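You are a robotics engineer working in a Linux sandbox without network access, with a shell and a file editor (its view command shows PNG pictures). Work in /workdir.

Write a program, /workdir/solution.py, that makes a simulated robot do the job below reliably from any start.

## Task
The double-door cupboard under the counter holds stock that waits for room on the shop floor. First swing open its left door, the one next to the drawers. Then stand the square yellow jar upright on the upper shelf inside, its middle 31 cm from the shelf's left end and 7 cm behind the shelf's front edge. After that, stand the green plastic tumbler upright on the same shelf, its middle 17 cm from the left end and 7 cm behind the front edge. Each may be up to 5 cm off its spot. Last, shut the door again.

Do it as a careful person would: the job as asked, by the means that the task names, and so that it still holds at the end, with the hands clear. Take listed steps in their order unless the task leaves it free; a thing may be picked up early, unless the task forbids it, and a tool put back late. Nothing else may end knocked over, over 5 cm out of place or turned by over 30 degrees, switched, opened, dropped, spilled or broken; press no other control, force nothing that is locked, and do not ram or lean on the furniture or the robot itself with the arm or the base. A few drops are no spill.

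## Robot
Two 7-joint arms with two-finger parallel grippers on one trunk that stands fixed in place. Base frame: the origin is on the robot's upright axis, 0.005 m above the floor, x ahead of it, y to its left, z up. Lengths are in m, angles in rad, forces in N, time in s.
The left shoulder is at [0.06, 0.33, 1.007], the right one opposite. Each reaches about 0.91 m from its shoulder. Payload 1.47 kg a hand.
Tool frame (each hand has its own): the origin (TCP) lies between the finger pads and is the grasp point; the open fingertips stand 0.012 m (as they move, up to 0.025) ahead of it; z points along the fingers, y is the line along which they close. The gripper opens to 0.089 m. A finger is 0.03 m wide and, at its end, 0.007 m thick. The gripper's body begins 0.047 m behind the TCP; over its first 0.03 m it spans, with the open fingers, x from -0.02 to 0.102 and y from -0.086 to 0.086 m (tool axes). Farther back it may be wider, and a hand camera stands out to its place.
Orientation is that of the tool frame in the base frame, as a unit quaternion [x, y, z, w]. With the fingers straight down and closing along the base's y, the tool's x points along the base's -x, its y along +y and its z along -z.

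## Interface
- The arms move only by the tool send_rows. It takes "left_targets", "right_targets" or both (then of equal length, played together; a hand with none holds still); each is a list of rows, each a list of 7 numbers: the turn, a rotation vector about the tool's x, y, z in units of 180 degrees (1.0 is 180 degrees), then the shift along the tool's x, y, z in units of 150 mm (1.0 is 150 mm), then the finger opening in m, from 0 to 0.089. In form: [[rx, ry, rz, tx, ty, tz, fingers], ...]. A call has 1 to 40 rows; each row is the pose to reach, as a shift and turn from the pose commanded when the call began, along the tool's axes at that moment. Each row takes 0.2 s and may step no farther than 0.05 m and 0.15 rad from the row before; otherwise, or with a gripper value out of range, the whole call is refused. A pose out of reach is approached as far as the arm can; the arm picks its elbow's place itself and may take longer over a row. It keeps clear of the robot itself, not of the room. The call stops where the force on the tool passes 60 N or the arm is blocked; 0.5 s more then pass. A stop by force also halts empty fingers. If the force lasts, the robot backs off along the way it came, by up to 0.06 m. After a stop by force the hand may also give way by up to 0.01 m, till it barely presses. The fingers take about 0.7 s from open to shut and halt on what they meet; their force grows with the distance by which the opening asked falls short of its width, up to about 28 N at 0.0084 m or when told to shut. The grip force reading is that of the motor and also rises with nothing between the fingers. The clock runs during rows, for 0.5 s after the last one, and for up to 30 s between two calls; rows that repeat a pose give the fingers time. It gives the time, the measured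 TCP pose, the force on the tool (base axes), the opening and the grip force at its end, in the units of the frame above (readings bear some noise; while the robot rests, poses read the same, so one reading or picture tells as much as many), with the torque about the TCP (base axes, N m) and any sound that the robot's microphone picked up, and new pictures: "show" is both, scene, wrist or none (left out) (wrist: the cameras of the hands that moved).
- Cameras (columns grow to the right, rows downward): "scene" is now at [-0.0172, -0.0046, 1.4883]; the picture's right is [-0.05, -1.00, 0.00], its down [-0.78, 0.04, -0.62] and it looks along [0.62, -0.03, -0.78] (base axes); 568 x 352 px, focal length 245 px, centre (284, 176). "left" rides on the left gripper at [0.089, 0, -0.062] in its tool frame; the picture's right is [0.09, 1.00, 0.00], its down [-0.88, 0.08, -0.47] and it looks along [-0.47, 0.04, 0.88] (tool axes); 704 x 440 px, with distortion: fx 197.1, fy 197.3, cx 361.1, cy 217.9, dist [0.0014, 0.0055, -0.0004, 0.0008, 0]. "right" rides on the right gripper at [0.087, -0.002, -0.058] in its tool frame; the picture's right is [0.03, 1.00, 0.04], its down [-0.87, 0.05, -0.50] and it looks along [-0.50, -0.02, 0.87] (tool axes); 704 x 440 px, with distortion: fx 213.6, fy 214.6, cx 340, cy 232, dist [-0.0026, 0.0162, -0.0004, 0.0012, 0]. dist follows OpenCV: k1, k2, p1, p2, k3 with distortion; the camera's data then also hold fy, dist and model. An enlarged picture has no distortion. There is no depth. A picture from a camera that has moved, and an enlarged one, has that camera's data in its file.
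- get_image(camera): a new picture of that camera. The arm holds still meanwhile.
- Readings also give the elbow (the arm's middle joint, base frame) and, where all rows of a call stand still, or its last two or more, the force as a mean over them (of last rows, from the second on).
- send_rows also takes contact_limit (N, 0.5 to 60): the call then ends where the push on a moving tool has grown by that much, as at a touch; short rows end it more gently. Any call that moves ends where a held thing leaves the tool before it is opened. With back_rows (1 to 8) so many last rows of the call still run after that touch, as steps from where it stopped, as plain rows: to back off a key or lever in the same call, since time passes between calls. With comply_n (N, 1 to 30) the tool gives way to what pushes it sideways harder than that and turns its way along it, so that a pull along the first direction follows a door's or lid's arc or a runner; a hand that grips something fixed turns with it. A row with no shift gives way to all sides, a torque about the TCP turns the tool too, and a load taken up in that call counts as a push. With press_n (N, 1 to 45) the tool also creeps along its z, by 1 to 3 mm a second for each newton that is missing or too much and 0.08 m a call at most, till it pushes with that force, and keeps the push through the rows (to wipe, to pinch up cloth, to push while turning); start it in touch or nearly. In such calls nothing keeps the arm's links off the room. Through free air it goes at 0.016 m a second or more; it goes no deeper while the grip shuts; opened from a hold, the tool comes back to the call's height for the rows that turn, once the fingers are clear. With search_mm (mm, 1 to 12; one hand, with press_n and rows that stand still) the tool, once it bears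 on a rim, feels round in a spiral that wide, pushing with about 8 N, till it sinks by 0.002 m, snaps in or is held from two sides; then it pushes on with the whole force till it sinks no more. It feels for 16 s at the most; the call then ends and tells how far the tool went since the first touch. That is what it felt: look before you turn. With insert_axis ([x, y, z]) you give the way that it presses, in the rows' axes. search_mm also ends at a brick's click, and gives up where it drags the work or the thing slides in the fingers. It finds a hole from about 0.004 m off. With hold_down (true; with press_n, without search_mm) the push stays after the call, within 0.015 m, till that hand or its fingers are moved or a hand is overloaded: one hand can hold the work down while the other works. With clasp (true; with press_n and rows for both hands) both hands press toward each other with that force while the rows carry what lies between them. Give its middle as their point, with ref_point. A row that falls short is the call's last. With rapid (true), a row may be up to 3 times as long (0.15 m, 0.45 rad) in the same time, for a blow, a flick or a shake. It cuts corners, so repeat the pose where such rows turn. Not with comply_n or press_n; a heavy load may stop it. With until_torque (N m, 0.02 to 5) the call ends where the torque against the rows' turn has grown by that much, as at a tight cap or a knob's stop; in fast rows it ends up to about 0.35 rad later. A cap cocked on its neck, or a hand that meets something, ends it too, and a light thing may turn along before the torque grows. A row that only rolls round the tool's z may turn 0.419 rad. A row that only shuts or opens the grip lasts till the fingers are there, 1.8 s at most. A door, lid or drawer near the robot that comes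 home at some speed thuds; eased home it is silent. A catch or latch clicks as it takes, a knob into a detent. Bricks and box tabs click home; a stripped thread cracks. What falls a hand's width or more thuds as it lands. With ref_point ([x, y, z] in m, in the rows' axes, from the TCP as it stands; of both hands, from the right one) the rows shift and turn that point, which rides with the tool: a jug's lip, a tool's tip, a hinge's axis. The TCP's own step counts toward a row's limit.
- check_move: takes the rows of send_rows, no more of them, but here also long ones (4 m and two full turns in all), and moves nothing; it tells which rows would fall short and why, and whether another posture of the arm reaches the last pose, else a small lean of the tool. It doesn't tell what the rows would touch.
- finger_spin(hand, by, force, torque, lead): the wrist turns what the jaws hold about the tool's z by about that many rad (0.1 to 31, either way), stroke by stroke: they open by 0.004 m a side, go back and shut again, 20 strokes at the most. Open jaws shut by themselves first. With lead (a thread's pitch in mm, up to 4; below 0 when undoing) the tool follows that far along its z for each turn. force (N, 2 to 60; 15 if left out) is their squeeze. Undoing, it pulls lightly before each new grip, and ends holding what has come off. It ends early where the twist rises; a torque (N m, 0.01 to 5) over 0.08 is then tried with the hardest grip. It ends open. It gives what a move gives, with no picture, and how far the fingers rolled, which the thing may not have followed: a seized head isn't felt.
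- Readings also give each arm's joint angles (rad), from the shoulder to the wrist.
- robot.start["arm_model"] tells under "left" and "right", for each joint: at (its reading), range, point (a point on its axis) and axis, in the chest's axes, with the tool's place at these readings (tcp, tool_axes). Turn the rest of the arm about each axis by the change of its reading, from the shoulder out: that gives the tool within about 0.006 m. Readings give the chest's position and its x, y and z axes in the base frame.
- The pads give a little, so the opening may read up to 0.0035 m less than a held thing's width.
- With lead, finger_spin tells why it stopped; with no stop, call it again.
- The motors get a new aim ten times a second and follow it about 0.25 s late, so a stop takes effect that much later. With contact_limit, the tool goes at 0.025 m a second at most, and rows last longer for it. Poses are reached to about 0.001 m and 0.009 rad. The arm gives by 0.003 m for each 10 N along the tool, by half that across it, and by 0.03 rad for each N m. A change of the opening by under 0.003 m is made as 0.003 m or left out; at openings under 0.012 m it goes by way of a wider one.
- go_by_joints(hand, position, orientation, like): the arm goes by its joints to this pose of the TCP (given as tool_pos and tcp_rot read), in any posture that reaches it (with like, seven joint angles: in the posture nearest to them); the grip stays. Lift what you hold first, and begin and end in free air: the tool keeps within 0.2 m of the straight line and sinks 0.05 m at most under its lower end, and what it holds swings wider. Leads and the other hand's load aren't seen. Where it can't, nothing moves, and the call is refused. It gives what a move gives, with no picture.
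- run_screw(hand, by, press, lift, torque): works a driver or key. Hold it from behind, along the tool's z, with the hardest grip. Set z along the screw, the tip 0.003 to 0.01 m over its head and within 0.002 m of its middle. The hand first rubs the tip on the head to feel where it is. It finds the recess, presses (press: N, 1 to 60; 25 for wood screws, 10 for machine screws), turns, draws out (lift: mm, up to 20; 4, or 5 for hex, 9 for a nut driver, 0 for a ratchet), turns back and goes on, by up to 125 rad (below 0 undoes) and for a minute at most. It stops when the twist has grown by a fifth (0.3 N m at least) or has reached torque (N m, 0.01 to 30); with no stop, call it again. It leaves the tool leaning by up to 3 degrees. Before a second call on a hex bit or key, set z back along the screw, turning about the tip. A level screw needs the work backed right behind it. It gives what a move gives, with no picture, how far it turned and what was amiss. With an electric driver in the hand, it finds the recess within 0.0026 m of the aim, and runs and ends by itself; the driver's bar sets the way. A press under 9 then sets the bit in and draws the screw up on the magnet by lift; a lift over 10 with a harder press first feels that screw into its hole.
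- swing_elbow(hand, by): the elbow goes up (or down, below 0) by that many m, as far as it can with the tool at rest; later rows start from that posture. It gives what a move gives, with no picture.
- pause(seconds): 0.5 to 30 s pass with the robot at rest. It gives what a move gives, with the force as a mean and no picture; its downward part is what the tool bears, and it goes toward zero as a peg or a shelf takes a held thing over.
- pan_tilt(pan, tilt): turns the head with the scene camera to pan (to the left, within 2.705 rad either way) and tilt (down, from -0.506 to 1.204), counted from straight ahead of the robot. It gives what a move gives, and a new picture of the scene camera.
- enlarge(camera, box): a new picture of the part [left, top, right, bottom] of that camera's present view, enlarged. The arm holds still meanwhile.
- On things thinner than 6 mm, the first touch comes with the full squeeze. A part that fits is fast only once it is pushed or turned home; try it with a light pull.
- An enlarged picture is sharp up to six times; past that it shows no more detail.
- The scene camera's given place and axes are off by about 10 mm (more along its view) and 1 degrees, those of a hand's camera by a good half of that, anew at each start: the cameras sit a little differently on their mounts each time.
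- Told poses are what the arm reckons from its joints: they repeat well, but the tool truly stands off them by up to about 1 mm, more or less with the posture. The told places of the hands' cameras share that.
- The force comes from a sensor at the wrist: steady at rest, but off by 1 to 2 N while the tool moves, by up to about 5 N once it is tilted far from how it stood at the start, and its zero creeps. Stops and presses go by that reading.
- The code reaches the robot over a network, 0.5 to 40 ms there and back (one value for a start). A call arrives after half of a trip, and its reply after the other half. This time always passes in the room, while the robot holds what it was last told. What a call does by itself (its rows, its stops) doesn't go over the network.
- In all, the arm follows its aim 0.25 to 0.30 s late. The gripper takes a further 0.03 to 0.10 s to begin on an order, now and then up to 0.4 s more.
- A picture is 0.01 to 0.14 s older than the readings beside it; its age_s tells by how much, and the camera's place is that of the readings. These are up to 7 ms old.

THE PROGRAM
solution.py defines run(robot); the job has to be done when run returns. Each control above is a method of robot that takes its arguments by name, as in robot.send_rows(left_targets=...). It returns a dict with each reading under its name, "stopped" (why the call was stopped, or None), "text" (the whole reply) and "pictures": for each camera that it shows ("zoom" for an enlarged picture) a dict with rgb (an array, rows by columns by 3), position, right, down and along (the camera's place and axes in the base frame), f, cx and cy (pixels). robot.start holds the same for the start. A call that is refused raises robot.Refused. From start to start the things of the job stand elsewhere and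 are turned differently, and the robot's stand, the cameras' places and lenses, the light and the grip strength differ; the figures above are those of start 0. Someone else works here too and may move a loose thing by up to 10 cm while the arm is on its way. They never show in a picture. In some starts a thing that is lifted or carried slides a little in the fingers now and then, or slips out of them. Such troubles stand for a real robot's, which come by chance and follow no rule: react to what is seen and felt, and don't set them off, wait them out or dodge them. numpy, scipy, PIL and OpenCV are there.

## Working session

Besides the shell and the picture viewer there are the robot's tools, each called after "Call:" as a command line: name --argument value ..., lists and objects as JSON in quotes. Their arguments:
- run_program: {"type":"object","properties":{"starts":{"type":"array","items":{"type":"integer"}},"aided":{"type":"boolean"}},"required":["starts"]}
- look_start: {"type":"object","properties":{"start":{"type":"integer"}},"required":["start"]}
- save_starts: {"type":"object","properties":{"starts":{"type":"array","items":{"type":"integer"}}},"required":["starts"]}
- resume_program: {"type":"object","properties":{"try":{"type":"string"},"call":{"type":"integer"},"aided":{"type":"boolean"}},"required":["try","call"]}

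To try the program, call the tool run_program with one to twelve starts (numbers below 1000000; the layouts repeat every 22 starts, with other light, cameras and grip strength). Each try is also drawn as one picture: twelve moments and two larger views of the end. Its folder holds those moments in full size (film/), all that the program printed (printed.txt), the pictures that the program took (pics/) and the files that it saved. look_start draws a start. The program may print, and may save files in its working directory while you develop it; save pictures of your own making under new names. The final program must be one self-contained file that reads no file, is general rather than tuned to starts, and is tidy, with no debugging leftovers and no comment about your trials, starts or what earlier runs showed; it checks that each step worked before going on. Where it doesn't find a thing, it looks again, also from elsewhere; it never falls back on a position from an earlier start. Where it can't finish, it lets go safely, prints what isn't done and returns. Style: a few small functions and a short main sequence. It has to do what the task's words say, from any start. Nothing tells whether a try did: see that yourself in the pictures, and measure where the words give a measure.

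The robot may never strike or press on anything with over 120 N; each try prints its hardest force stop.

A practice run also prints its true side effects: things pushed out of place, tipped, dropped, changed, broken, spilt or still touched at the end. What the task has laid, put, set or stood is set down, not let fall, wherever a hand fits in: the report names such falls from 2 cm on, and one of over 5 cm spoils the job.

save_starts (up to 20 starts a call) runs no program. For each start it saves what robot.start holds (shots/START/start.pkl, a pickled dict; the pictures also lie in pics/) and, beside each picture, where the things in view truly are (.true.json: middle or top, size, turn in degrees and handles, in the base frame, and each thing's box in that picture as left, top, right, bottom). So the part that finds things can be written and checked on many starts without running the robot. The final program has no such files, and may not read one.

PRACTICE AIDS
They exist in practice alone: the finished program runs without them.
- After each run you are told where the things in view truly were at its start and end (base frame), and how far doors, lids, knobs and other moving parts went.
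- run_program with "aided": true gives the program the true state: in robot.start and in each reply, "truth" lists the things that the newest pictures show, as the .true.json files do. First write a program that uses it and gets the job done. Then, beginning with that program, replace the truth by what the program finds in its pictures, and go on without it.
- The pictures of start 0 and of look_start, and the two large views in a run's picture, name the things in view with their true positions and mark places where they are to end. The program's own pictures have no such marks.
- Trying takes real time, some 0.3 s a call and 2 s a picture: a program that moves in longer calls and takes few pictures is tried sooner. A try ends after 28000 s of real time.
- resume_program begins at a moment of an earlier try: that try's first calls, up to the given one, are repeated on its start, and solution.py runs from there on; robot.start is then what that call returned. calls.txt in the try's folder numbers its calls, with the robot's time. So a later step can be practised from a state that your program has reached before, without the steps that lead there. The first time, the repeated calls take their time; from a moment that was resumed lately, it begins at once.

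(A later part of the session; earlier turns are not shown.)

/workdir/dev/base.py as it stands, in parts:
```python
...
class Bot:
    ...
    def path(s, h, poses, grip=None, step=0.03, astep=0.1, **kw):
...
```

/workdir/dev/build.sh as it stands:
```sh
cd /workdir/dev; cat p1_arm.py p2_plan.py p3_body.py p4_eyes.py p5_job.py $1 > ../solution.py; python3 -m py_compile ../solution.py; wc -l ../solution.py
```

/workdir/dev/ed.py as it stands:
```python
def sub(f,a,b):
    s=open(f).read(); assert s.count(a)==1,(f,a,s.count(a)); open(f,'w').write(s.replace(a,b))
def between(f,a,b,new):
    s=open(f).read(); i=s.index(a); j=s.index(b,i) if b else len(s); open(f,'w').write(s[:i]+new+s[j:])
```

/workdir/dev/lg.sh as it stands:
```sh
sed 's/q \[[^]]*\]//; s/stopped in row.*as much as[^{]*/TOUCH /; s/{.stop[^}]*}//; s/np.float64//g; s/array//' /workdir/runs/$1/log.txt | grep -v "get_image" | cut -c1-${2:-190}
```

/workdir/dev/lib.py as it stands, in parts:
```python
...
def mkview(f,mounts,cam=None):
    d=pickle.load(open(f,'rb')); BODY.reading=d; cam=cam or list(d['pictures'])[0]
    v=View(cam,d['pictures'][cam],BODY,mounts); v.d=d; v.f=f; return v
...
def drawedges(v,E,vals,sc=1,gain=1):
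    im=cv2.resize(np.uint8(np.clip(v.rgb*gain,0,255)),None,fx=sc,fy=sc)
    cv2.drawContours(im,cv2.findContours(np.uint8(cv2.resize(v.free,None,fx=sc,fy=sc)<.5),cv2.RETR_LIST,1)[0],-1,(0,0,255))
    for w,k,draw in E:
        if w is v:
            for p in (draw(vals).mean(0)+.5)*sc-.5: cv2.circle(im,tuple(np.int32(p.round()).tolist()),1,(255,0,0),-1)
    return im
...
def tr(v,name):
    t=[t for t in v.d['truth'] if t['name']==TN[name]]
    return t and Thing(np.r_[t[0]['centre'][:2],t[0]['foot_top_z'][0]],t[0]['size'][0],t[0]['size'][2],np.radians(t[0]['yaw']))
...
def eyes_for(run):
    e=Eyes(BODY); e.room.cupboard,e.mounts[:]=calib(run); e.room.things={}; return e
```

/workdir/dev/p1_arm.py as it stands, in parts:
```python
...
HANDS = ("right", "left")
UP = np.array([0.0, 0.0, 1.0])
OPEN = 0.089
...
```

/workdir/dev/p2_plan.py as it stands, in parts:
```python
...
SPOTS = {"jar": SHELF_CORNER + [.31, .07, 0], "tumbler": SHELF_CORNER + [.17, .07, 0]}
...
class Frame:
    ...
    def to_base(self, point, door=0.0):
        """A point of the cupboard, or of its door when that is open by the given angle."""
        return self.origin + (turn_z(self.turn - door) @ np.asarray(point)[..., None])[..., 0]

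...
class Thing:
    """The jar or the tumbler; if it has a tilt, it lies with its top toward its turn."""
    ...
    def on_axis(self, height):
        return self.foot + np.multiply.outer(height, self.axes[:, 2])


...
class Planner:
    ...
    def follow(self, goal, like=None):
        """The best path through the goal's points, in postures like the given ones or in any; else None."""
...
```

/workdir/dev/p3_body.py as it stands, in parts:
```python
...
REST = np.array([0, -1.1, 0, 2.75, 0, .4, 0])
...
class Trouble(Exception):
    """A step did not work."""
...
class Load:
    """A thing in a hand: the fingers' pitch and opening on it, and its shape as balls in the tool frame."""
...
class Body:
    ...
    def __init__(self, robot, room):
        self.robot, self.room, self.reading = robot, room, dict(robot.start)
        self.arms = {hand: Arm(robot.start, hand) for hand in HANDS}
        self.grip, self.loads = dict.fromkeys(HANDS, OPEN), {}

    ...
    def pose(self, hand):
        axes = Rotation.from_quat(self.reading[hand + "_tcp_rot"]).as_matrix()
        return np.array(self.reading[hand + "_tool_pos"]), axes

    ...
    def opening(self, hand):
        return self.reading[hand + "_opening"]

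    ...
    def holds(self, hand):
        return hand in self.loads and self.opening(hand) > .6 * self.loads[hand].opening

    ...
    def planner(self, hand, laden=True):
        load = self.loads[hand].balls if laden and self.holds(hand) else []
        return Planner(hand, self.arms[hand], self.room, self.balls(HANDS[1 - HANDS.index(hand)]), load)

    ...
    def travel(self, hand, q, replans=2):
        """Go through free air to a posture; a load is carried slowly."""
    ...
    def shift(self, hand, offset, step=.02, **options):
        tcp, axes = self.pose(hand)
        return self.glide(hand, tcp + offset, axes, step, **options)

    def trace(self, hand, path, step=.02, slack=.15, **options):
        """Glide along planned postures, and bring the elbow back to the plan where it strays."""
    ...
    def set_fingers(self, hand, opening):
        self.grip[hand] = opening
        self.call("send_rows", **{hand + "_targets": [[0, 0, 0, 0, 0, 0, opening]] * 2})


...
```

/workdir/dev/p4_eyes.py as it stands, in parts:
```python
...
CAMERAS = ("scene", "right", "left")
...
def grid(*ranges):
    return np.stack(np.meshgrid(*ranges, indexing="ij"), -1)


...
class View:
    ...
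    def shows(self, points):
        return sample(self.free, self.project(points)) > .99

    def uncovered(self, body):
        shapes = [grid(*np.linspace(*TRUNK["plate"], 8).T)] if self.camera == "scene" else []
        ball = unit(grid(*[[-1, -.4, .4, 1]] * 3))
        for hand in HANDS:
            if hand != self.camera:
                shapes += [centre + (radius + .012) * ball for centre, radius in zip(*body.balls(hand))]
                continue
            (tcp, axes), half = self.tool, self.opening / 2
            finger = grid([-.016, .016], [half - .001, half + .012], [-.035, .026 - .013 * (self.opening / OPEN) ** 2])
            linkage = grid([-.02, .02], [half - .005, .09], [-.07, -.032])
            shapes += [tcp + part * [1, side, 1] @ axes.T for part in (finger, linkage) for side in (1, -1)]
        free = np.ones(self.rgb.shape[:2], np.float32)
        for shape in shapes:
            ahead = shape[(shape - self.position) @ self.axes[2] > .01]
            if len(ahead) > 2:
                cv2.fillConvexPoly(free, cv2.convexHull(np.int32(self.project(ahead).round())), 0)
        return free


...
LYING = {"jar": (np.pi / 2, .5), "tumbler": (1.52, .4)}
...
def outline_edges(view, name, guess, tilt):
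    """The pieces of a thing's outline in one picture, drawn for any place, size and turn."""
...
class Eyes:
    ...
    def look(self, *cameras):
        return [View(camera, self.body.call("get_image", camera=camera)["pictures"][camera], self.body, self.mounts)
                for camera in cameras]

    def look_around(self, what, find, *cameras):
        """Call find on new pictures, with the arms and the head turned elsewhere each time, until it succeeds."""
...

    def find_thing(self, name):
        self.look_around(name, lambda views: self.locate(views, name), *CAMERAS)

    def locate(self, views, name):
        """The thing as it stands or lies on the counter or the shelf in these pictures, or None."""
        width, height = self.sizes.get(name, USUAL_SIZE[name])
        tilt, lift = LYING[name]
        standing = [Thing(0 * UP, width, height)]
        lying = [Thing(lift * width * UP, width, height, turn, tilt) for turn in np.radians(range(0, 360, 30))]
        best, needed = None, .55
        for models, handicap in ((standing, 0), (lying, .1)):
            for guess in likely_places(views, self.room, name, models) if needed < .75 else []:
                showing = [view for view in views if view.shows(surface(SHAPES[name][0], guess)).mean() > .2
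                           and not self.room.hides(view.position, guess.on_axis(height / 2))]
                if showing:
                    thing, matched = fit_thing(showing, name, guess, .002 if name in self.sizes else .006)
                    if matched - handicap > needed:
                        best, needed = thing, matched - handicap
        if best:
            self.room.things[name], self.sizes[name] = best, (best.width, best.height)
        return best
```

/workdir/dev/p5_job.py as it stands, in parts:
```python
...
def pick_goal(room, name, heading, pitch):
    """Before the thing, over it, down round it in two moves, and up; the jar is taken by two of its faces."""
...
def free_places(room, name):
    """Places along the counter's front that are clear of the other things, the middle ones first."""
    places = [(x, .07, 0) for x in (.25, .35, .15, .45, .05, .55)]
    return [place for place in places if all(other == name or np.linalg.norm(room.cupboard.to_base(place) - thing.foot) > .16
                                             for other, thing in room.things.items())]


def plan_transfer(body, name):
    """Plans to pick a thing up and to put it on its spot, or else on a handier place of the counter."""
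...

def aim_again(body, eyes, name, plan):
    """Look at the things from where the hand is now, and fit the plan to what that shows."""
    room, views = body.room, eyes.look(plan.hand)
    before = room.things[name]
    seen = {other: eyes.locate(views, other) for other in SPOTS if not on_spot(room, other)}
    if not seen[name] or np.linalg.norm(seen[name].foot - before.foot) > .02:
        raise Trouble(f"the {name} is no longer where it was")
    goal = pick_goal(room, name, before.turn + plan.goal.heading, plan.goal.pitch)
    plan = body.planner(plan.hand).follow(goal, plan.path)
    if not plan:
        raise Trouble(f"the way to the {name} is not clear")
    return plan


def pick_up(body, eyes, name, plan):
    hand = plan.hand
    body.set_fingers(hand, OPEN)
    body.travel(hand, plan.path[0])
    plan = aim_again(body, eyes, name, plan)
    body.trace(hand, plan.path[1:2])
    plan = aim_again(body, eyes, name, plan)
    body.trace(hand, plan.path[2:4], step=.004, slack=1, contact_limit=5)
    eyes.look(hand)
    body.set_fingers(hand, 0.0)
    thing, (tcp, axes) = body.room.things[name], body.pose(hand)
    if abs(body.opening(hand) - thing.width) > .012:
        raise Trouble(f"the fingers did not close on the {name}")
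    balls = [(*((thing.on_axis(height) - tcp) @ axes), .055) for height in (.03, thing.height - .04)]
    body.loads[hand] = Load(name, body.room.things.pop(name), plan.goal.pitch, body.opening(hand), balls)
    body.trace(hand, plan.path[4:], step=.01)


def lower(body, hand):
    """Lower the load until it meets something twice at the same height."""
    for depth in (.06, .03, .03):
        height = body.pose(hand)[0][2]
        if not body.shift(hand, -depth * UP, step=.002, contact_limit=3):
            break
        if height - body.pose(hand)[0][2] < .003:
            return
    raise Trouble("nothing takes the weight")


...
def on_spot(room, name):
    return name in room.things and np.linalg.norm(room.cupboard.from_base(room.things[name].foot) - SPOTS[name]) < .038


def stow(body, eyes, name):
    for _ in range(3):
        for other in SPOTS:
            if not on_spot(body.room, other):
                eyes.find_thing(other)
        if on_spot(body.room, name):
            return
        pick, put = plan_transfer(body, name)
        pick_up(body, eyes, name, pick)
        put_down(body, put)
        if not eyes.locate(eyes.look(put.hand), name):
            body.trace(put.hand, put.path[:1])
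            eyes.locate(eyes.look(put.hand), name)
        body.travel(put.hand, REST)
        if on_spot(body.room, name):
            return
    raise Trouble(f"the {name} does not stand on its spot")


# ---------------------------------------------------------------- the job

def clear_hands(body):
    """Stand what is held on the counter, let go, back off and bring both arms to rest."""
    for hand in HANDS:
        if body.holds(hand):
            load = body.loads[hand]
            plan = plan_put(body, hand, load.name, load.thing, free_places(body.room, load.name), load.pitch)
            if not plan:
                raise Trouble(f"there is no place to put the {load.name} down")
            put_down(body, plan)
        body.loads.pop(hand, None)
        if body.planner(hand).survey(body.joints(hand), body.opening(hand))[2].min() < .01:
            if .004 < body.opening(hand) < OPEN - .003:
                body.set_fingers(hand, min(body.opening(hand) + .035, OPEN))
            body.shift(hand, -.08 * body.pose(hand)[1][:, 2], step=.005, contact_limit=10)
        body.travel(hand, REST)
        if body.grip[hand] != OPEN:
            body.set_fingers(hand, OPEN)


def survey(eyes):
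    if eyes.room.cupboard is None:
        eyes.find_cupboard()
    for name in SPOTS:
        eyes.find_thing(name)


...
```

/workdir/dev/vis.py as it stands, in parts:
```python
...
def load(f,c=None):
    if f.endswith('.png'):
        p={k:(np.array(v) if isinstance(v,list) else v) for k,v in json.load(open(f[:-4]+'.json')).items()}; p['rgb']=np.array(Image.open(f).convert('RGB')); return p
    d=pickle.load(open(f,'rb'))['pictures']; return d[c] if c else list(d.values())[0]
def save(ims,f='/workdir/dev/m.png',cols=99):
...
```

```bash
cd /workdir/dev && grep -E "^(4[89]|5[0-9]) |!!!" ../runs/012_start8/log.txt | sed 's/q \[[^]]*\]//' | cut -c1-220; python3 - <<'E'
from lib import *
ims=[]
for run,f,n in (('012_start8','v052_right','jar'),('012_start8','v054_right','jar'),('012_start17','v061_right','jar'),('011_start15','v090_right','tumbler')):
    e=eyes_for('/workdir/runs/'+run); v=mkview(f'/workdir/runs/{run}/{f}.pkl',e.mounts); T=tr(v,n); vals=np.r_[T.foot,T.width,T.height,T.turn]
    ims.append(drawedges(v,[outline_edges(v,n,vals,0)],vals))
save(ims,cols=2)
E
```

```text
48 65.1 stow/pick_up/set_fingers r [0.4243, -0.3296, 1.1906]  F [0.0, -0.1, -0.3] o 0.0887 0.1    door 89.5 s [0.655, -0.555, 0.951] t0 p [0.767, -0.202, 0.946] t0
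49 67.0 stow/pick_up/travel/go r [0.5863, -0.3814, 1.1625]  F [-0.4, -0.2, 0.0] o 0.0887 0.0  dq 0.03   door 89.5 s [0.655, -0.555, 0.951] t0 p [0.767, -0.202, 0.946] t0
50 68.7 stow/pick_up/travel/go r [0.6442, -0.4251, 1.111]  F [-0.5, 0.1, -0.2] o 0.0887 0.0  dq 0.03   door 89.5 s [0.655, -0.555, 0.951] t0 p [0.767, -0.202, 0.946] t0
51 70.2 stow/pick_up/travel/go r [0.6203, -0.4378, 1.0564]  F [-0.6, 0.6, 0.2] o 0.0887 0.1  dq 0.04   door 89.5 s [0.655, -0.555, 0.951] t0 p [0.767, -0.202, 0.946] t0
52 stow/pick_up/aim_again/look get_image {'camera': 'right'} door 89.5 s [0.655, -0.555, 0.951] t0 p [0.767, -0.202, 0.946] t0
53 72.7 stow/pick_up/trace/glide r [0.6472, -0.5315, 1.0366]  F [-0.3, 0.2, 0.0] o 0.0887 0.1    door 89.5 s [0.68, -0.505, 0.951] t0 p [0.767, -0.202, 0.946] t0
54 stow/pick_up/aim_again/look get_image {'camera': 'right'} door 89.5 s [0.68, -0.505, 0.951] t0 p [0.767, -0.202, 0.946] t0
!!! Trouble: the jar is no longer where it was
55 76.5 clear_hands/travel/go r [0.641, -0.4691, 1.1276]  F [-0.1, 0.2, 0.0] o 0.0887 0.0  dq 0.04   door 89.5 s [0.68, -0.505, 0.951] t0 p [0.767, -0.202, 0.946] t0
56 78.1 clear_hands/travel/go r [0.5108, -0.3728, 1.1762]  F [0.0, -0.4, 0.1] o 0.0887 0.0  dq 0.02   door 89.5 s [0.68, -0.505, 0.951] t0 p [0.767, -0.202, 0.946] t0
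57 79.3 clear_hands/travel/go r [0.4234, -0.3295, 1.1908]  F [-0.2, -0.2, 0.3] o 0.0887 0.1  dq 0.01   door 89.5 s [0.68, -0.505, 0.951] t0 p [0.767, -0.202, 0.946] t0
58 stow/find_thing/look_around/look get_image {'camera': 'scene'} door 89.5 s [0.68, -0.505, 0.951] t0 p [0.767, -0.202, 0.946] t0
59 stow/find_thing/look_around/look get_image {'camera': 'right'} door 89.5 s [0.68, -0.505, 0.951] t0 p [0.767, -0.202, 0.946] t0
```

View /workdir/dev/m.png

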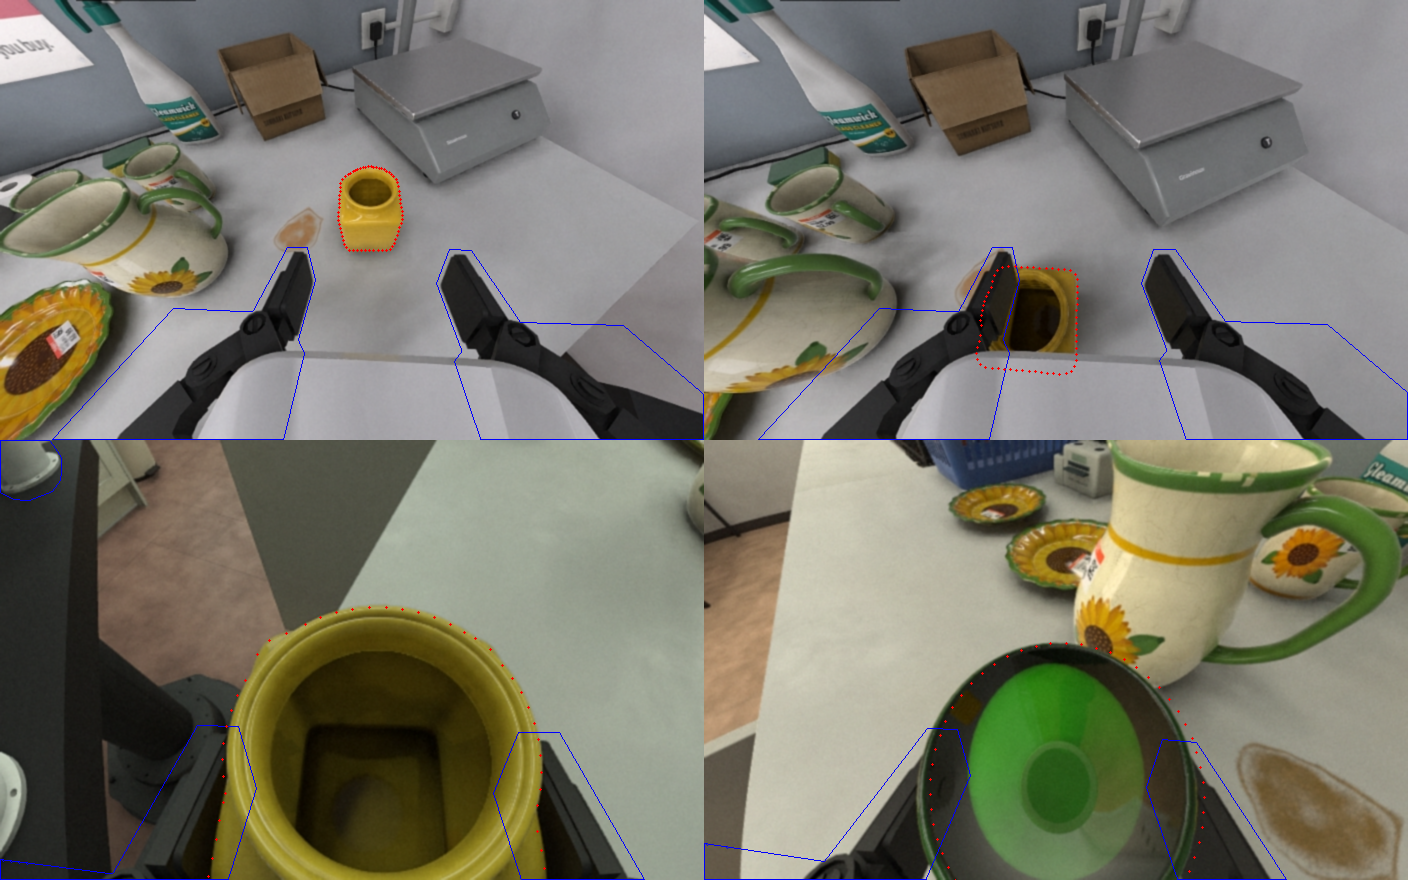

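```bash
cd /workdir/dev && python3 - <<'E'
from ed import *
f='p4_eyes.py'
sub(f,'''            shapes += [tcp + part * [1, side, 1] @ axes.T for part in (finger, linkage) for side in (1, -1)]''','''            palm = grid([-.018, .018], [0, .04], [-.1, -.046])
            shapes += [tcp + part * [1, side, 1] @ axes.T for part in (finger, linkage, palm) for side in (1, -1)]''')
sub(f,"(lying, .1))","(lying, .16))")
f='p3_body.py'
sub(f,"self.grip, self.loads = dict.fromkeys(HANDS, OPEN), {}","self.grip, self.loads, self.fallen = dict.fromkeys(HANDS, OPEN), {}, set()")
f='p5_job.py'
between(f,'def aim_again(','def lower(','''def aim_again(body, eyes, name, plan):
    """Look at the things from where the hand is now, and fit the plan to what that shows."""
    room, views = body.room, eyes.look(plan.hand)
    before = room.things[name]
    seen = {other: eyes.locate(views, other) for other in SPOTS if other == name or not on_spot(room, other)}
    if not seen[name] or np.linalg.norm(seen[name].foot - before.foot) > .02:
        raise Trouble(f"the {name} is no longer where it was")
    goal = pick_goal(room, name, before.turn + plan.goal.heading, plan.goal.pitch)
    plan = body.planner(plan.hand).follow(goal, plan.path)
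    if not plan:
        raise Trouble(f"the way to the {name} is not clear")
    return plan


def grasp(body, eyes, name, plan):
    """Shut the fingers on the thing, unless a last look shows that it has been moved."""
    hand, thing = plan.hand, body.room.things[name]
    seen = eyes.locate(eyes.look(hand), name)
    if seen and np.linalg.norm(seen.foot - thing.foot) > .015:
        raise Trouble(f"the {name} is no longer where it was")
    body.set_fingers(hand, 0.0)
    if abs(body.opening(hand) - thing.width) > .012:
        raise Trouble(f"the fingers did not close on the {name}")
    tcp, axes = body.pose(hand)
    balls = [(*((thing.on_axis(height) - tcp) @ axes), .055) for height in (.03, thing.height - .04)]
    body.loads[hand] = Load(name, thing, plan.goal.pitch, body.opening(hand), balls)
    del body.room.things[name]


def pick_up(body, eyes, name, plan):
    hand = plan.hand
    body.set_fingers(hand, OPEN)
    body.travel(hand, plan.path[0])
    plan = aim_again(body, eyes, name, plan)
    body.trace(hand, plan.path[1:2])
    plan = aim_again(body, eyes, name, plan)
    try:
        body.trace(hand, plan.path[2:4], step=.004, slack=1, contact_limit=5)
        grasp(body, eyes, name, plan)
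    except Trouble:
        body.set_fingers(hand, OPEN)
        body.shift(hand, .06 * UP, step=.004, contact_limit=5)
        raise
    body.trace(hand, plan.path[4:], step=.01)


''')
between(f,'def stow(','# ---------------------------------------------------------------- the job','''def stow(body, eyes, name):
    """Stand the thing on its spot; one that has fallen there is taken up again and set down."""
    for _ in range(3):
        for other in SPOTS:
            if not on_spot(body.room, other):
                eyes.find_thing(other)
        if on_spot(body.room, name) and name not in body.fallen:
            return
        body.fallen.discard(name)
        pick, put = plan_transfer(body, name)
        pick_up(body, eyes, name, pick)
        put_down(body, put)
        if not eyes.locate(eyes.look(put.hand), name):
            body.trace(put.hand, put.path[:1])
            eyes.locate(eyes.look(put.hand), name)
        body.travel(put.hand, REST)
    raise Trouble(f"the {name} does not stand on its spot")


''')
sub(f,'''        body.loads.pop(hand, None)
''','''        if hand in body.loads:
            body.fallen.add(body.loads.pop(hand).name)
''')
E
cat > p8_tip.py <<'E'


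# ---- development only: lay each thing on its side once
_real_put, _tipped = put_down, set()
def put_down(body, plan):
    hand = plan.hand; load = body.loads[hand]; n = load.name; th = load.thing
    if n in _tipped: return _real_put(body, plan)
    _tipped.add(n); rng = np.random.default_rng(int(abs(th.foot[1])*1e5))
    for k in range(30):
        places = free_places(body.room, n); c = body.room.cupboard.to_base(np.add(places[rng.integers(len(places))], [0, .05, 0]))
        new = Thing(c+(LYING[n][1]*th.width+.005)*UP, th.width, th.height, rng.uniform(-3.14, 3.14), LYING[n][0]); new.foot[:2] -= new.axes[:2, 2]*th.height/2
        body.room.things[n] = new; g = pick_goal(body.room, n, 0, load.pitch); del body.room.things[n]
        p = body.planner(hand, False).follow(g)
        if p and p.cost < 1: break
    else: return _real_put(body, plan)
    body.travel(hand, p.path[4]); body.trace(hand, p.path[3:4], step=.004, slack=1); body.set_fingers(hand, OPEN); body.trace(hand, p.path[1::-1], step=.008)
    raise Trouble('DEV laid the %s down' % n)
E
sh build.sh "p8_tip.py p9_log.py"; python3 - <<'E'
import sys; sys.path.insert(0,'/workdir/dev')
from lib import *
ims=[]
for run,f,n in (('012_start8','v054_right','jar'),('012_start18','v104_right','tumbler')):
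    e=eyes_for('/workdir/runs/'+run); v=mkview(f'/workdir/runs/{run}/{f}.pkl',e.mounts)
    ims.append(drawedges(v,[],0)[200:])
save(ims,cols=2)
E
```

```text
1246 ../solution.py
```

View /workdir/dev/m.png

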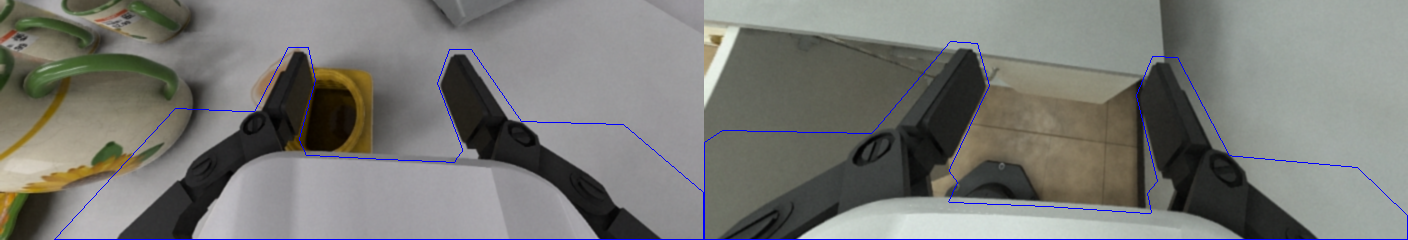

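```bash
cd /workdir/dev && python3 - <<'E'
from ed import *
f='p4_eyes.py'
sub(f,"palm = grid([-.018, .018]","palm = grid([-.021, .021]")
sub(f,'''    def find_thing(self, name):
        self.look_around(name, lambda views: self.locate(views, name), *CAMERAS)
''','''    def find_things(self, names):
        def find(views):
            missing[:] = [name for name in missing if not self.locate(views, name)]
            return not missing
        missing = list(names)
        self.look_around(" or the ".join(names), find, *CAMERAS)
''')
f='p5_job.py'
sub(f,'''    for _ in range(3):
        for other in SPOTS:
            if not on_spot(body.room, other):
                eyes.find_thing(other)
''','''    for _ in range(4):
        if not on_spot(body.room, name):
            eyes.find_things([other for other in SPOTS if not on_spot(body.room, other)])
''')
sub(f,'''    for name in SPOTS:
        eyes.find_thing(name)
''','''    eyes.find_things(SPOTS)
''')
E
sh build.sh "p8_tip.py p9_log.py"
```

```text
1248 ../solution.py
```

Call:
run_program --starts '[0,3,5,9,18,20]' --aided true

```text
start 0: the program ran to its end; ended at 265 s after 122 calls; force stops 0; side effects: yellow jar tipped; the hand isn't clear of yellow jar; picture: runs/013_start0/film.png
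truly, at the start (base frame, m): left double base unit door middle [0.615, -0.09, 0.506], turned to 0.0 degrees (shut 0.0, open 108.0); square jar middle [0.698, -0.315, 0.954], turned -97.0 degrees; plastic tumbler middle [0.695, 0.005, 0.948], turned -4.0 degrees
truly, at the end (base frame, m): left double base unit door middle [0.405, 0.074, 0.506], turned to 72.8 degrees (shut 0.0, open 108.0); square jar middle [0.712, -0.323, 0.936], turned 142.0 degrees; top double base unit shelf top [0.888, -0.332, 0.515], turned -94.0 degrees; plastic tumbler middle [0.695, 0.005, 0.948], turned -4.0 degrees; sunflower jug middle [0.955, -0.064, 0.971], turned -52.0 degrees
truly, parts that move: left double base unit door turns from 0 (shut) to 108 (open) degrees: 0 at the start, 0 to 72.8 on the way, 72.8 at the end; right double base unit door turns from 0 (shut) to 108 (open) degrees: 0 at the start, 0 to 0 on the way, 0 at the end; shop scale tare button slides from 0 (shut) to 2 (open) mm: -0 at the start, -0 to -0 on the way, -0 at the end
Trouble: DEV laid the jar down
Trouble: nothing takes the weight
Trouble: nothing takes the weight
Trouble: nothing takes the weight
Trouble: nothing takes the weight
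Trouble: nothing takes the weight
Trouble: nothing takes the weight
Trouble: nothing takes the weight
Not done: stand the jar on the shelf; stand the tumbler on the shelf; shut the door

start 3: the program ran to its end; ended at 369 s after 222 calls; force stops 0; side effects: yellow jar tipped; picture: runs/013_start3/film.png
truly, at the start (base frame, m): left double base unit door middle [0.665, -0.261, 0.511], turned to 0.0 degrees (shut 0.0, open 108.0); square jar middle [0.681, -0.632, 0.961], turned 65.0 degrees; plastic tumbler middle [0.735, -0.416, 0.953], turned 169.0 degrees
truly, at the end (base frame, m): left double base unit door middle [0.632, 0.055, 0.511], turned to 89.9 degrees (shut 0.0, open 108.0); square jar middle [0.533, -0.578, 0.939], turned -124.0 degrees; top double base unit shelf top [0.734, -0.62, 0.521], turned -131.0 degrees; plastic tumbler middle [0.735, -0.416, 0.953], turned 169.0 degrees; sunflower jug middle [0.956, -0.474, 0.976], turned -57.0 degrees; sunflower plate middle [1.072, -0.27, 0.913], turned -68.0 degrees
truly, parts that move: left double base unit door turns from 0 (shut) to 108 (open) degrees: 0 at the start, 0 to 89.9 on the way, 89.9 at the end; right double base unit door turns from 0 (shut) to 108 (open) degrees: 0 at the start, 0 to 0 on the way, 0 at the end; shop scale tare button slides from 0 (shut) to 2 (open) mm: -0 at the start, -0 to -0 on the way, -0 at the end
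Trouble: the jar is no longer where it was
Trouble: DEV laid the jar down
Trouble: nothing takes the weight
Trouble: nothing takes the weight
Trouble: nothing takes the weight
Trouble: nothing takes the weight
Trouble: nothing takes the weight
Trouble: nothing takes the weight
Not done: stand the jar on the shelf; stand the tumbler on the shelf; shut the door

start 5: the program ran to its end; ended at 316 s after 181 calls; force stops 0; side effects: yellow jar tipped; picture: runs/013_start5/film.png
truly, at the start (base frame, m): left double base unit door middle [0.648, -0.224, 0.509], turned to 0.0 degrees (shut 0.0, open 108.0); square jar middle [0.622, -0.502, 0.958], turned -142.0 degrees; plastic tumbler middle [0.797, -0.138, 0.952], turned 119.0 degrees
truly, at the end (base frame, m): left double base unit door middle [0.627, 0.093, 0.509], turned to 90.2 degrees (shut 0.0, open 108.0); square jar middle [0.572, -0.466, 0.935], turned 23.0 degrees; top double base unit shelf top [0.703, -0.585, 0.519], turned -133.0 degrees; plastic tumbler middle [0.797, -0.138, 0.952], turned 119.0 degrees; sunflower jug middle [0.913, -0.458, 0.974], turned -139.0 degrees; sunflower plate middle [1.072, -0.28, 0.911], turned -63.0 degrees
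truly, parts that move: left double base unit door turns from 0 (shut) to 108 (open) degrees: 0 at the start, 0 to 90.2 on the way, 90.2 at the end; right double base unit door turns from 0 (shut) to 108 (open) degrees: 0 at the start, 0 to 0 on the way, 0 at the end; shop scale tare button slides from 0 (shut) to 2 (open) mm: -0 at the start, -0 to -0 on the way, -0 at the end
Trouble: the jar is no longer where it was
Trouble: DEV laid the jar down
Trouble: nothing takes the weight
Trouble: nothing takes the weight
Trouble: nothing takes the weight
Trouble: nothing takes the weight
Trouble: nothing takes the weight
Trouble: nothing takes the weight
Not done: stand the jar on the shelf; stand the tumbler on the shelf; shut the door

start 9: the program ran to its end; ended at 237 s after 107 calls; force stops 0; side effects: yellow jar tipped; picture: runs/013_start9/film.png
truly, at the start (base frame, m): left double base unit door middle [0.68, -0.045, 0.515], turned to 0.0 degrees (shut 0.0, open 108.0); square jar middle [0.88, -0.255, 0.965], turned -103.0 degrees; plastic tumbler middle [0.844, 0.137, 0.96], turned -9.0 degrees
truly, at the end (base frame, m): left double base unit door middle [0.441, 0.164, 0.515], turned to 90.0 degrees (shut 0.0, open 108.0); square jar middle [0.801, -0.369, 0.943], turned 47.0 degrees; plastic tumbler middle [0.844, 0.137, 0.96], turned -9.0 degrees; sunflower jug middle [1.009, 0.018, 0.98], turned -23.0 degrees; sunflower plate middle [1.047, 0.205, 0.917], turned -36.0 degrees
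truly, parts that move: left double base unit door turns from 0 (shut) to 108 (open) degrees: 0 at the start, 0 to 90.1 on the way, 90 at the end; right double base unit door turns from 0 (shut) to 108 (open) degrees: 0 at the start, 0 to 0 on the way, 0 at the end; shop scale tare button slides from 0 (shut) to 2 (open) mm: -0 at the start, -0 to -0 on the way, -0 at the end
Trouble: DEV laid the jar down
Trouble: nothing takes the weight
Trouble: nothing takes the weight
Trouble: nothing takes the weight
Trouble: nothing takes the weight
Trouble: nothing takes the weight
Trouble: nothing takes the weight
Trouble: nothing takes the weight
Not done: stand the jar on the shelf; stand the tumbler on the shelf; shut the door

start 18: the program ran to its end; ended at 272 s after 127 calls; force stops 0; side effects: yellow jar tipped; picture: runs/013_start18/film.png
truly, at the start (base frame, m): left double base unit door middle [0.58, 0.161, 0.513], turned to 0.0 degrees (shut 0.0, open 108.0); square jar middle [0.714, -0.235, 0.963], turned 165.0 degrees; plastic tumbler middle [0.785, 0.022, 0.961], turned 86.0 degrees
truly, at the end (base frame, m): left double base unit door middle [0.389, 0.279, 0.513], turned to 60.1 degrees (shut 0.0, open 108.0); square jar middle [0.67, -0.175, 0.943], turned -30.0 degrees; top double base unit shelf top [0.852, -0.083, 0.522], turned -94.0 degrees; plastic tumbler middle [0.785, 0.022, 0.961], turned 86.0 degrees; sunflower jug middle [0.945, 0.136, 0.978], turned -88.0 degrees; sunflower plate middle [0.942, 0.387, 0.915], turned -24.0 degrees
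truly, parts that move: left double base unit door turns from 0 (shut) to 108 (open) degrees: 0 at the start, 0 to 60.1 on the way, 60.1 at the end; right double base unit door turns from 0 (shut) to 108 (open) degrees: 0 at the start, 0 to 0 on the way, 0 at the end; shop scale tare button slides from 0 (shut) to 2 (open) mm: -0 at the start, -0 to -0 on the way, -0 at the end
Trouble: DEV laid the jar down
Trouble: nothing takes the weight
Trouble: nothing takes the weight
Trouble: nothing takes the weight
Trouble: nothing takes the weight
Trouble: nothing takes the weight
Trouble: nothing takes the weight
Trouble: nothing takes the weight
Not done: stand the jar on the shelf; stand the tumbler on the shelf; shut the door

start 20: the program ran to its end; ended at 225 s after 109 calls; force stops 0; side effects: yellow jar tipped; picture: runs/013_start20/film.png
truly, at the start (base frame, m): left double base unit door middle [0.618, 0.377, 0.511], turned to 0.0 degrees (shut 0.0, open 108.0); square jar middle [0.813, 0.112, 0.958], turned -124.0 degrees; plastic tumbler middle [0.915, 0.259, 0.957], turned -99.0 degrees
truly, at the end (base frame, m): left double base unit door middle [0.393, 0.499, 0.511], turned to 69.5 degrees (shut 0.0, open 108.0); square jar middle [0.741, 0.263, 0.943], turned 139.0 degrees; plastic tumbler middle [0.915, 0.259, 0.957], turned -99.0 degrees; sunflower jug middle [1.016, 0.475, 0.976], turned -29.0 degrees; sunflower plate middle [0.92, 0.641, 0.914], turned -20.0 degrees
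truly, parts that move: left double base unit door turns from 0 (shut) to 108 (open) degrees: 0 at the start, 0 to 69.5 on the way, 69.5 at the end; right double base unit door turns from 0 (shut) to 108 (open) degrees: 0 at the start, 0 to 0 on the way, 0 at the end; shop scale tare button slides from 0 (shut) to 2 (open) mm: -0 at the start, -0 to -0 on the way, -0 at the end
Trouble: the jar is no longer where it was
Trouble: DEV laid the jar down
Trouble: nothing takes the weight
Trouble: nothing takes the weight
Trouble: nothing takes the weight
Trouble: nothing takes the weight
Trouble: nothing takes the weight
Trouble: nothing takes the weight
Not done: stand the jar on the shelf; stand the tumbler on the shelf; shut the door
```

```bash
cd /workdir/dev && sh lg.sh 013_start9 330 | sed 's/ door [0-9.]*//; s/ p \[.*//; s/stow\///' | awk '/DEV/{f=1} f' | grep -v "follow\|fit_thing tumbler\|locate ('tumb" | head -62 | cut -c1-200; for s in 3 5 20; do echo == $s; sh lg.sh 013_start$s 250 | grep -m1 -B9 "no longer" | sed 's/ door [0-9.]*//; s/ p \[.*//'| grep -v tumbler; done
```

```text
!!! Trouble: DEV laid the jar down
    route ('right', 2) 0.9s
68 121.0 put_down/travel/trace/glide r [0.7854, -0.3109, 1.0838]  F [-0.3, -0.2, -0.7] o 0.0888 0.0    s [0.801, -0.369, 0.943] t89
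69 122.1 put_down/travel/trace/glide r [0.7855, -0.2763, 1.0788]  F [0.1, 0.4, -0.9] o 0.0888 0.1    s [0.801, -0.369, 0.943] t89
70 123.3 put_down/travel/trace/glide r [0.7818, -0.2429, 1.0758]  F [0.0, -0.2, -1.3] o 0.0888 0.2    s [0.801, -0.369, 0.943] t89
71 124.4 put_down/travel/trace/glide r [0.7724, -0.2151, 1.0726]  F [0.0, -0.2, -1.4] o 0.0888 0.0    s [0.801, -0.369, 0.943] t89
72 125.6 put_down/travel/trace/glide r [0.7574, -0.1908, 1.0708]  F [0.0, -0.1, -1.4] o 0.0888 0.0    s [0.801, -0.369, 0.943] t89
73 126.9 put_down/travel/trace/glide r [0.7387, -0.1714, 1.0676]  F [-0.3, 0.2, -2.0] o 0.0888 0.1    s [0.801, -0.369, 0.943] t89
74 128.0 put_down/travel/trace/glide r [0.7166, -0.1587, 1.0674]  F [0.0, -0.5, -2.2] o 0.0888 0.1    s [0.801, -0.369, 0.943] t89
75 129.2 put_down/travel/trace/glide r [0.6908, -0.1496, 1.0661]  F [0.3, -0.3, -2.4] o 0.0888 0.2    s [0.801, -0.369, 0.943] t89
76 130.5 put_down/travel/trace/glide r [0.6678, -0.1263, 1.0648]  F [-0.1, -0.3, -2.8] o 0.0888 0.0    s [0.801, -0.369, 0.943] t89
77 131.7 put_down/travel/trace/glide r [0.6388, -0.1075, 1.0654]  F [-0.5, 0.3, -2.7] o 0.0888 0.1    s [0.801, -0.369, 0.943] t89
78 132.7 put_down/travel/trace/go r [0.64, -0.1085, 1.0655]  F [-0.2, -0.1, -3.0] o 0.0888 0.0  dq 0.16   s [0.801, -0.369, 0.943] t89
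79 137.7 put_down/put_down/trace/glide r [0.7331, -0.0742, 1.0298]  F [-0.3, 0.0, -3.1] o 0.0888 0.0    s [0.801, -0.369, 0.943] t89
80 144.4 put_down/lower/shift/glide r [0.7328, -0.0737, 0.9697]  F [-0.3, 0.0, -2.7] o 0.0888 0.0    s [0.801, -0.369, 0.943] t89
!!! Trouble: nothing takes the weight
    route ('right', 1) 0.0s
81 146.1 put_down/travel/trace/glide r [0.6888, -0.0873, 1.024]  F [-0.4, -0.1, -3.4] o 0.0888 0.1    s [0.801, -0.369, 0.943] t89
82 147.9 put_down/travel/trace/glide r [0.6399, -0.1082, 1.0656]  F [-0.2, -0.1, -3.0] o 0.0888 0.0    s [0.801, -0.369, 0.943] t89
83 152.8 put_down/put_down/trace/glide r [0.733, -0.0731, 1.0298]  F [-0.2, 0.0, -2.8] o 0.0888 0.1    s [0.801, -0.369, 0.943] t89
84 159.6 put_down/lower/shift/glide r [0.7325, -0.0721, 0.9697]  F [-0.3, -0.4, -3.0] o 0.0888 0.1    s [0.801, -0.369, 0.943] t89
!!! Trouble: nothing takes the weight
    route ('right', 1) 0.0s
85 161.4 put_down/travel/trace/glide r [0.69, -0.0881, 1.0247]  F [0.6, -0.2, -2.9] o 0.0888 0.0    s [0.801, -0.369, 0.943] t89
86 162.9 put_down/travel/trace/glide r [0.6388, -0.1058, 1.0653]  F [-0.1, 0.2, -2.8] o 0.0888 0.1    s [0.801, -0.369, 0.943] t89
87 167.8 put_down/put_down/trace/glide r [0.7329, -0.0723, 1.0308]  F [0.1, -0.1, -3.1] o 0.0888 0.0    s [0.801, -0.369, 0.943] t89
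88 174.6 put_down/lower/shift/glide r [0.7325, -0.0724, 0.9707]  F [-0.2, -0.3, -2.8] o 0.0888 0.1    s [0.801, -0.369, 0.943] t89
!!! Trouble: nothing takes the weight
    route ('right', 1) 0.0s
89 176.2 put_down/travel/trace/glide r [0.6894, -0.0869, 1.0234]  F [-0.6, -0.2, -3.0] o 0.0888 0.0    s [0.801, -0.369, 0.943] t89
90 177.6 put_down/travel/trace/glide r [0.6396, -0.1067, 1.0665]  F [0.0, -0.1, -3.0] o 0.0888 0.0    s [0.801, -0.369, 0.943] t89
91 182.6 put_down/put_down/trace/glide r [0.733, -0.0733, 1.0304]  F [0.0, -0.6, -2.9] o 0.0888 0.0    s [0.801, -0.369, 0.943] t89
92 189.3 put_down/lower/shift/glide r [0.7331, -0.0734, 0.9701]  F [-0.4, -0.3, -2.9] o 0.0888 0.0    s [0.801, -0.369, 0.943] t89
!!! Trouble: nothing takes the weight
    route ('right', 1) 0.0s
93 190.9 put_down/travel/trace/glide r [0.689, -0.0873, 1.024]  F [0.0, 0.0, -2.9] o 0.0888 0.0    s [0.801, -0.369, 0.943] t89
94 192.5 put_down/travel/trace/glide r [0.6402, -0.1079, 1.0654]  F [-0.4, -0.1, -3.0] o 0.0888 0.1    s [0.801, -0.369, 0.943] t89
95 193.4 put_down/travel/trace/go r [0.6395, -0.1083, 1.0653]  F [-0.2, -0.2, -3.0] o 0.0888 0.2  dq 0.18   s [0.801, -0.369, 0.943] t89
96 198.3 put_down/put_down/trace/glide r [0.7337, -0.0737, 1.0308]  F [-0.1, -0.2, -3.4] o 0.0888 0.1    s [0.801, -0.369, 0.943] t89
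97 205.1 put_down/lower/shift/glide r [0.7331, -0.0734, 0.9702]  F [-0.2, -0.2, -2.9] o 0.0888 0.1    s [0.801, -0.369, 0.943] t89
!!! Trouble: nothing takes the weight
    route ('right', 1) 0.0s
98 206.7 put_down/travel/trace/glide r [0.6889, -0.0863, 1.0233]  F [-0.3, -0.1, -2.8] o 0.0888 0.1    s [0.801, -0.369, 0.943] t89
99 208.1 put_down/travel/trace/glide r [0.6401, -0.108, 1.0655]  F [-0.4, -0.2, -2.9] o 0.0888 0.1    s [0.801, -0.369, 0.943] t89
100 213.0 put_down/put_down/trace/glide r [0.7326, -0.0733, 1.0308]  F [-0.2, -0.1, -3.1] o 0.0888 0.0    s [0.801, -0.369, 0.943] t89
101 219.8 put_down/lower/shift/glide r [0.7325, -0.0737, 0.9704]  F [-0.1, -0.2, -2.8] o 0.0888 0.0    s [0.801, -0.369, 0.943] t89
!!! Trouble: nothing takes the weight
    route ('right', 1) 0.0s
102 221.4 put_down/travel/trace/glide r [0.6899, -0.0872, 1.0239]  F [-0.7, -0.4, -3.6] o 0.0888 0.0    s [0.801, -0.369, 0.943] t89
103 222.9 put_down/travel/trace/glide r [0.64, -0.1092, 1.0659]  F [-0.2, -0.1, -3.1] o 0.0888 0.1    s [0.801, -0.369, 0.943] t89
104 224.0 put_down/travel/trace/go r [0.6402, -0.109, 1.0658]  F [-0.2, -0.3, -2.9] o 0.0888 0.1  dq 0.21   s [0.801, -0.369, 0.943] t89
105 228.9 put_down/put_down/trace/glide r [0.733, -0.0731, 1.0294]  F [-0.3, -0.2, -2.9] o 0.0888 0.0    s [0.801, -0.369, 0.943] t89
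106 229.9 put_down/put_down/trace/go r [0.7329, -0.0733, 1.0302]  F [-0.3, -0.4, -3.0] o 0.0888 0.1  dq 0.03   s [0.801, -0.369, 0.943] t89
107 236.7 put_down/lower/shift/glide r [0.7327, -0.0733, 0.9701]  F [-0.2, 0.0, -2.9] o 0.0888 0.0    s [0.801, -0.369, 0.943] t89
!!! Trouble: nothing takes the weight
!!! Not done: stand the jar on the shelf; stand the tumbler on the shelf; shut the door
== 3
    follow ('right', ('jar',), 0.45, None, 0.15) 0.2s
45 78.2 stow/pick_up/trace/glide r [0.6597, -0.6224, 1.0515]  F [-0.6, -0.8, 0.4] o 0.0887 0.1    s [0.744, -0.663, 0.961] t0
    fit_thing jar [ 0.744 -0.664  0.901] q1.00
    locate ('jar', (([ 0.744, -0.664,  0.901]), (0.0777), (0.1211), (-25.7))) 1.7s
!!! Trouble: the jar is no longer where it was
== 5
    fit_thing jar [ 0.583 -0.416  0.898] q0.84
    locate ('jar', (([ 0.583, -0.416,  0.898]), (0.0742), (0.1205), (38.7))) 0.8s
!!! Trouble: the jar is no longer where it was
== 20
    follow ('left', ('jar',), 0.45, None, 0.34) 0.3s
38 62.8 stow/pick_up/set_fingers l [0.4244, 0.3301, 1.1908]  F [0.5, -0.2, 0.0] o 0.0888 0.1    s [0.813, 0.112, 0.958] t0
    route ('left', 2) 0.4s
39 65.4 stow/pick_up/travel/go l [0.7003, 0.2, 1.0676]  F [0.2, -0.6, 0.6] o 0.0888 0.1  dq 0.04   s [0.813, 0.112, 0.958] t0
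40 66.6 stow/pick_up/travel/go l [0.7161, 0.1836, 1.0674]  F [0.0, -0.7, 0.2] o 0.0888 0.1  dq 0.04   s [0.828, 0.058, 0.958] t0
    fit_thing jar [0.828 0.057 0.902] q1.00
    locate ('jar', (([0.828, 0.057, 0.902]), (0.0843), (0.1168), (-31.6))) 0.8s
!!! Trouble: the jar is no longer where it was
```

```bash
cd /workdir/dev && python3 - <<'E'
from ed import *
sub('p3_body.py',"return hand in self.loads and self.opening(hand)","return hand in self.loads and self.grip[hand] == 0 and self.opening(hand)")
E
sh build.sh "p8_tip.py p9_log.py"
```

```text
1248 ../solution.py
```

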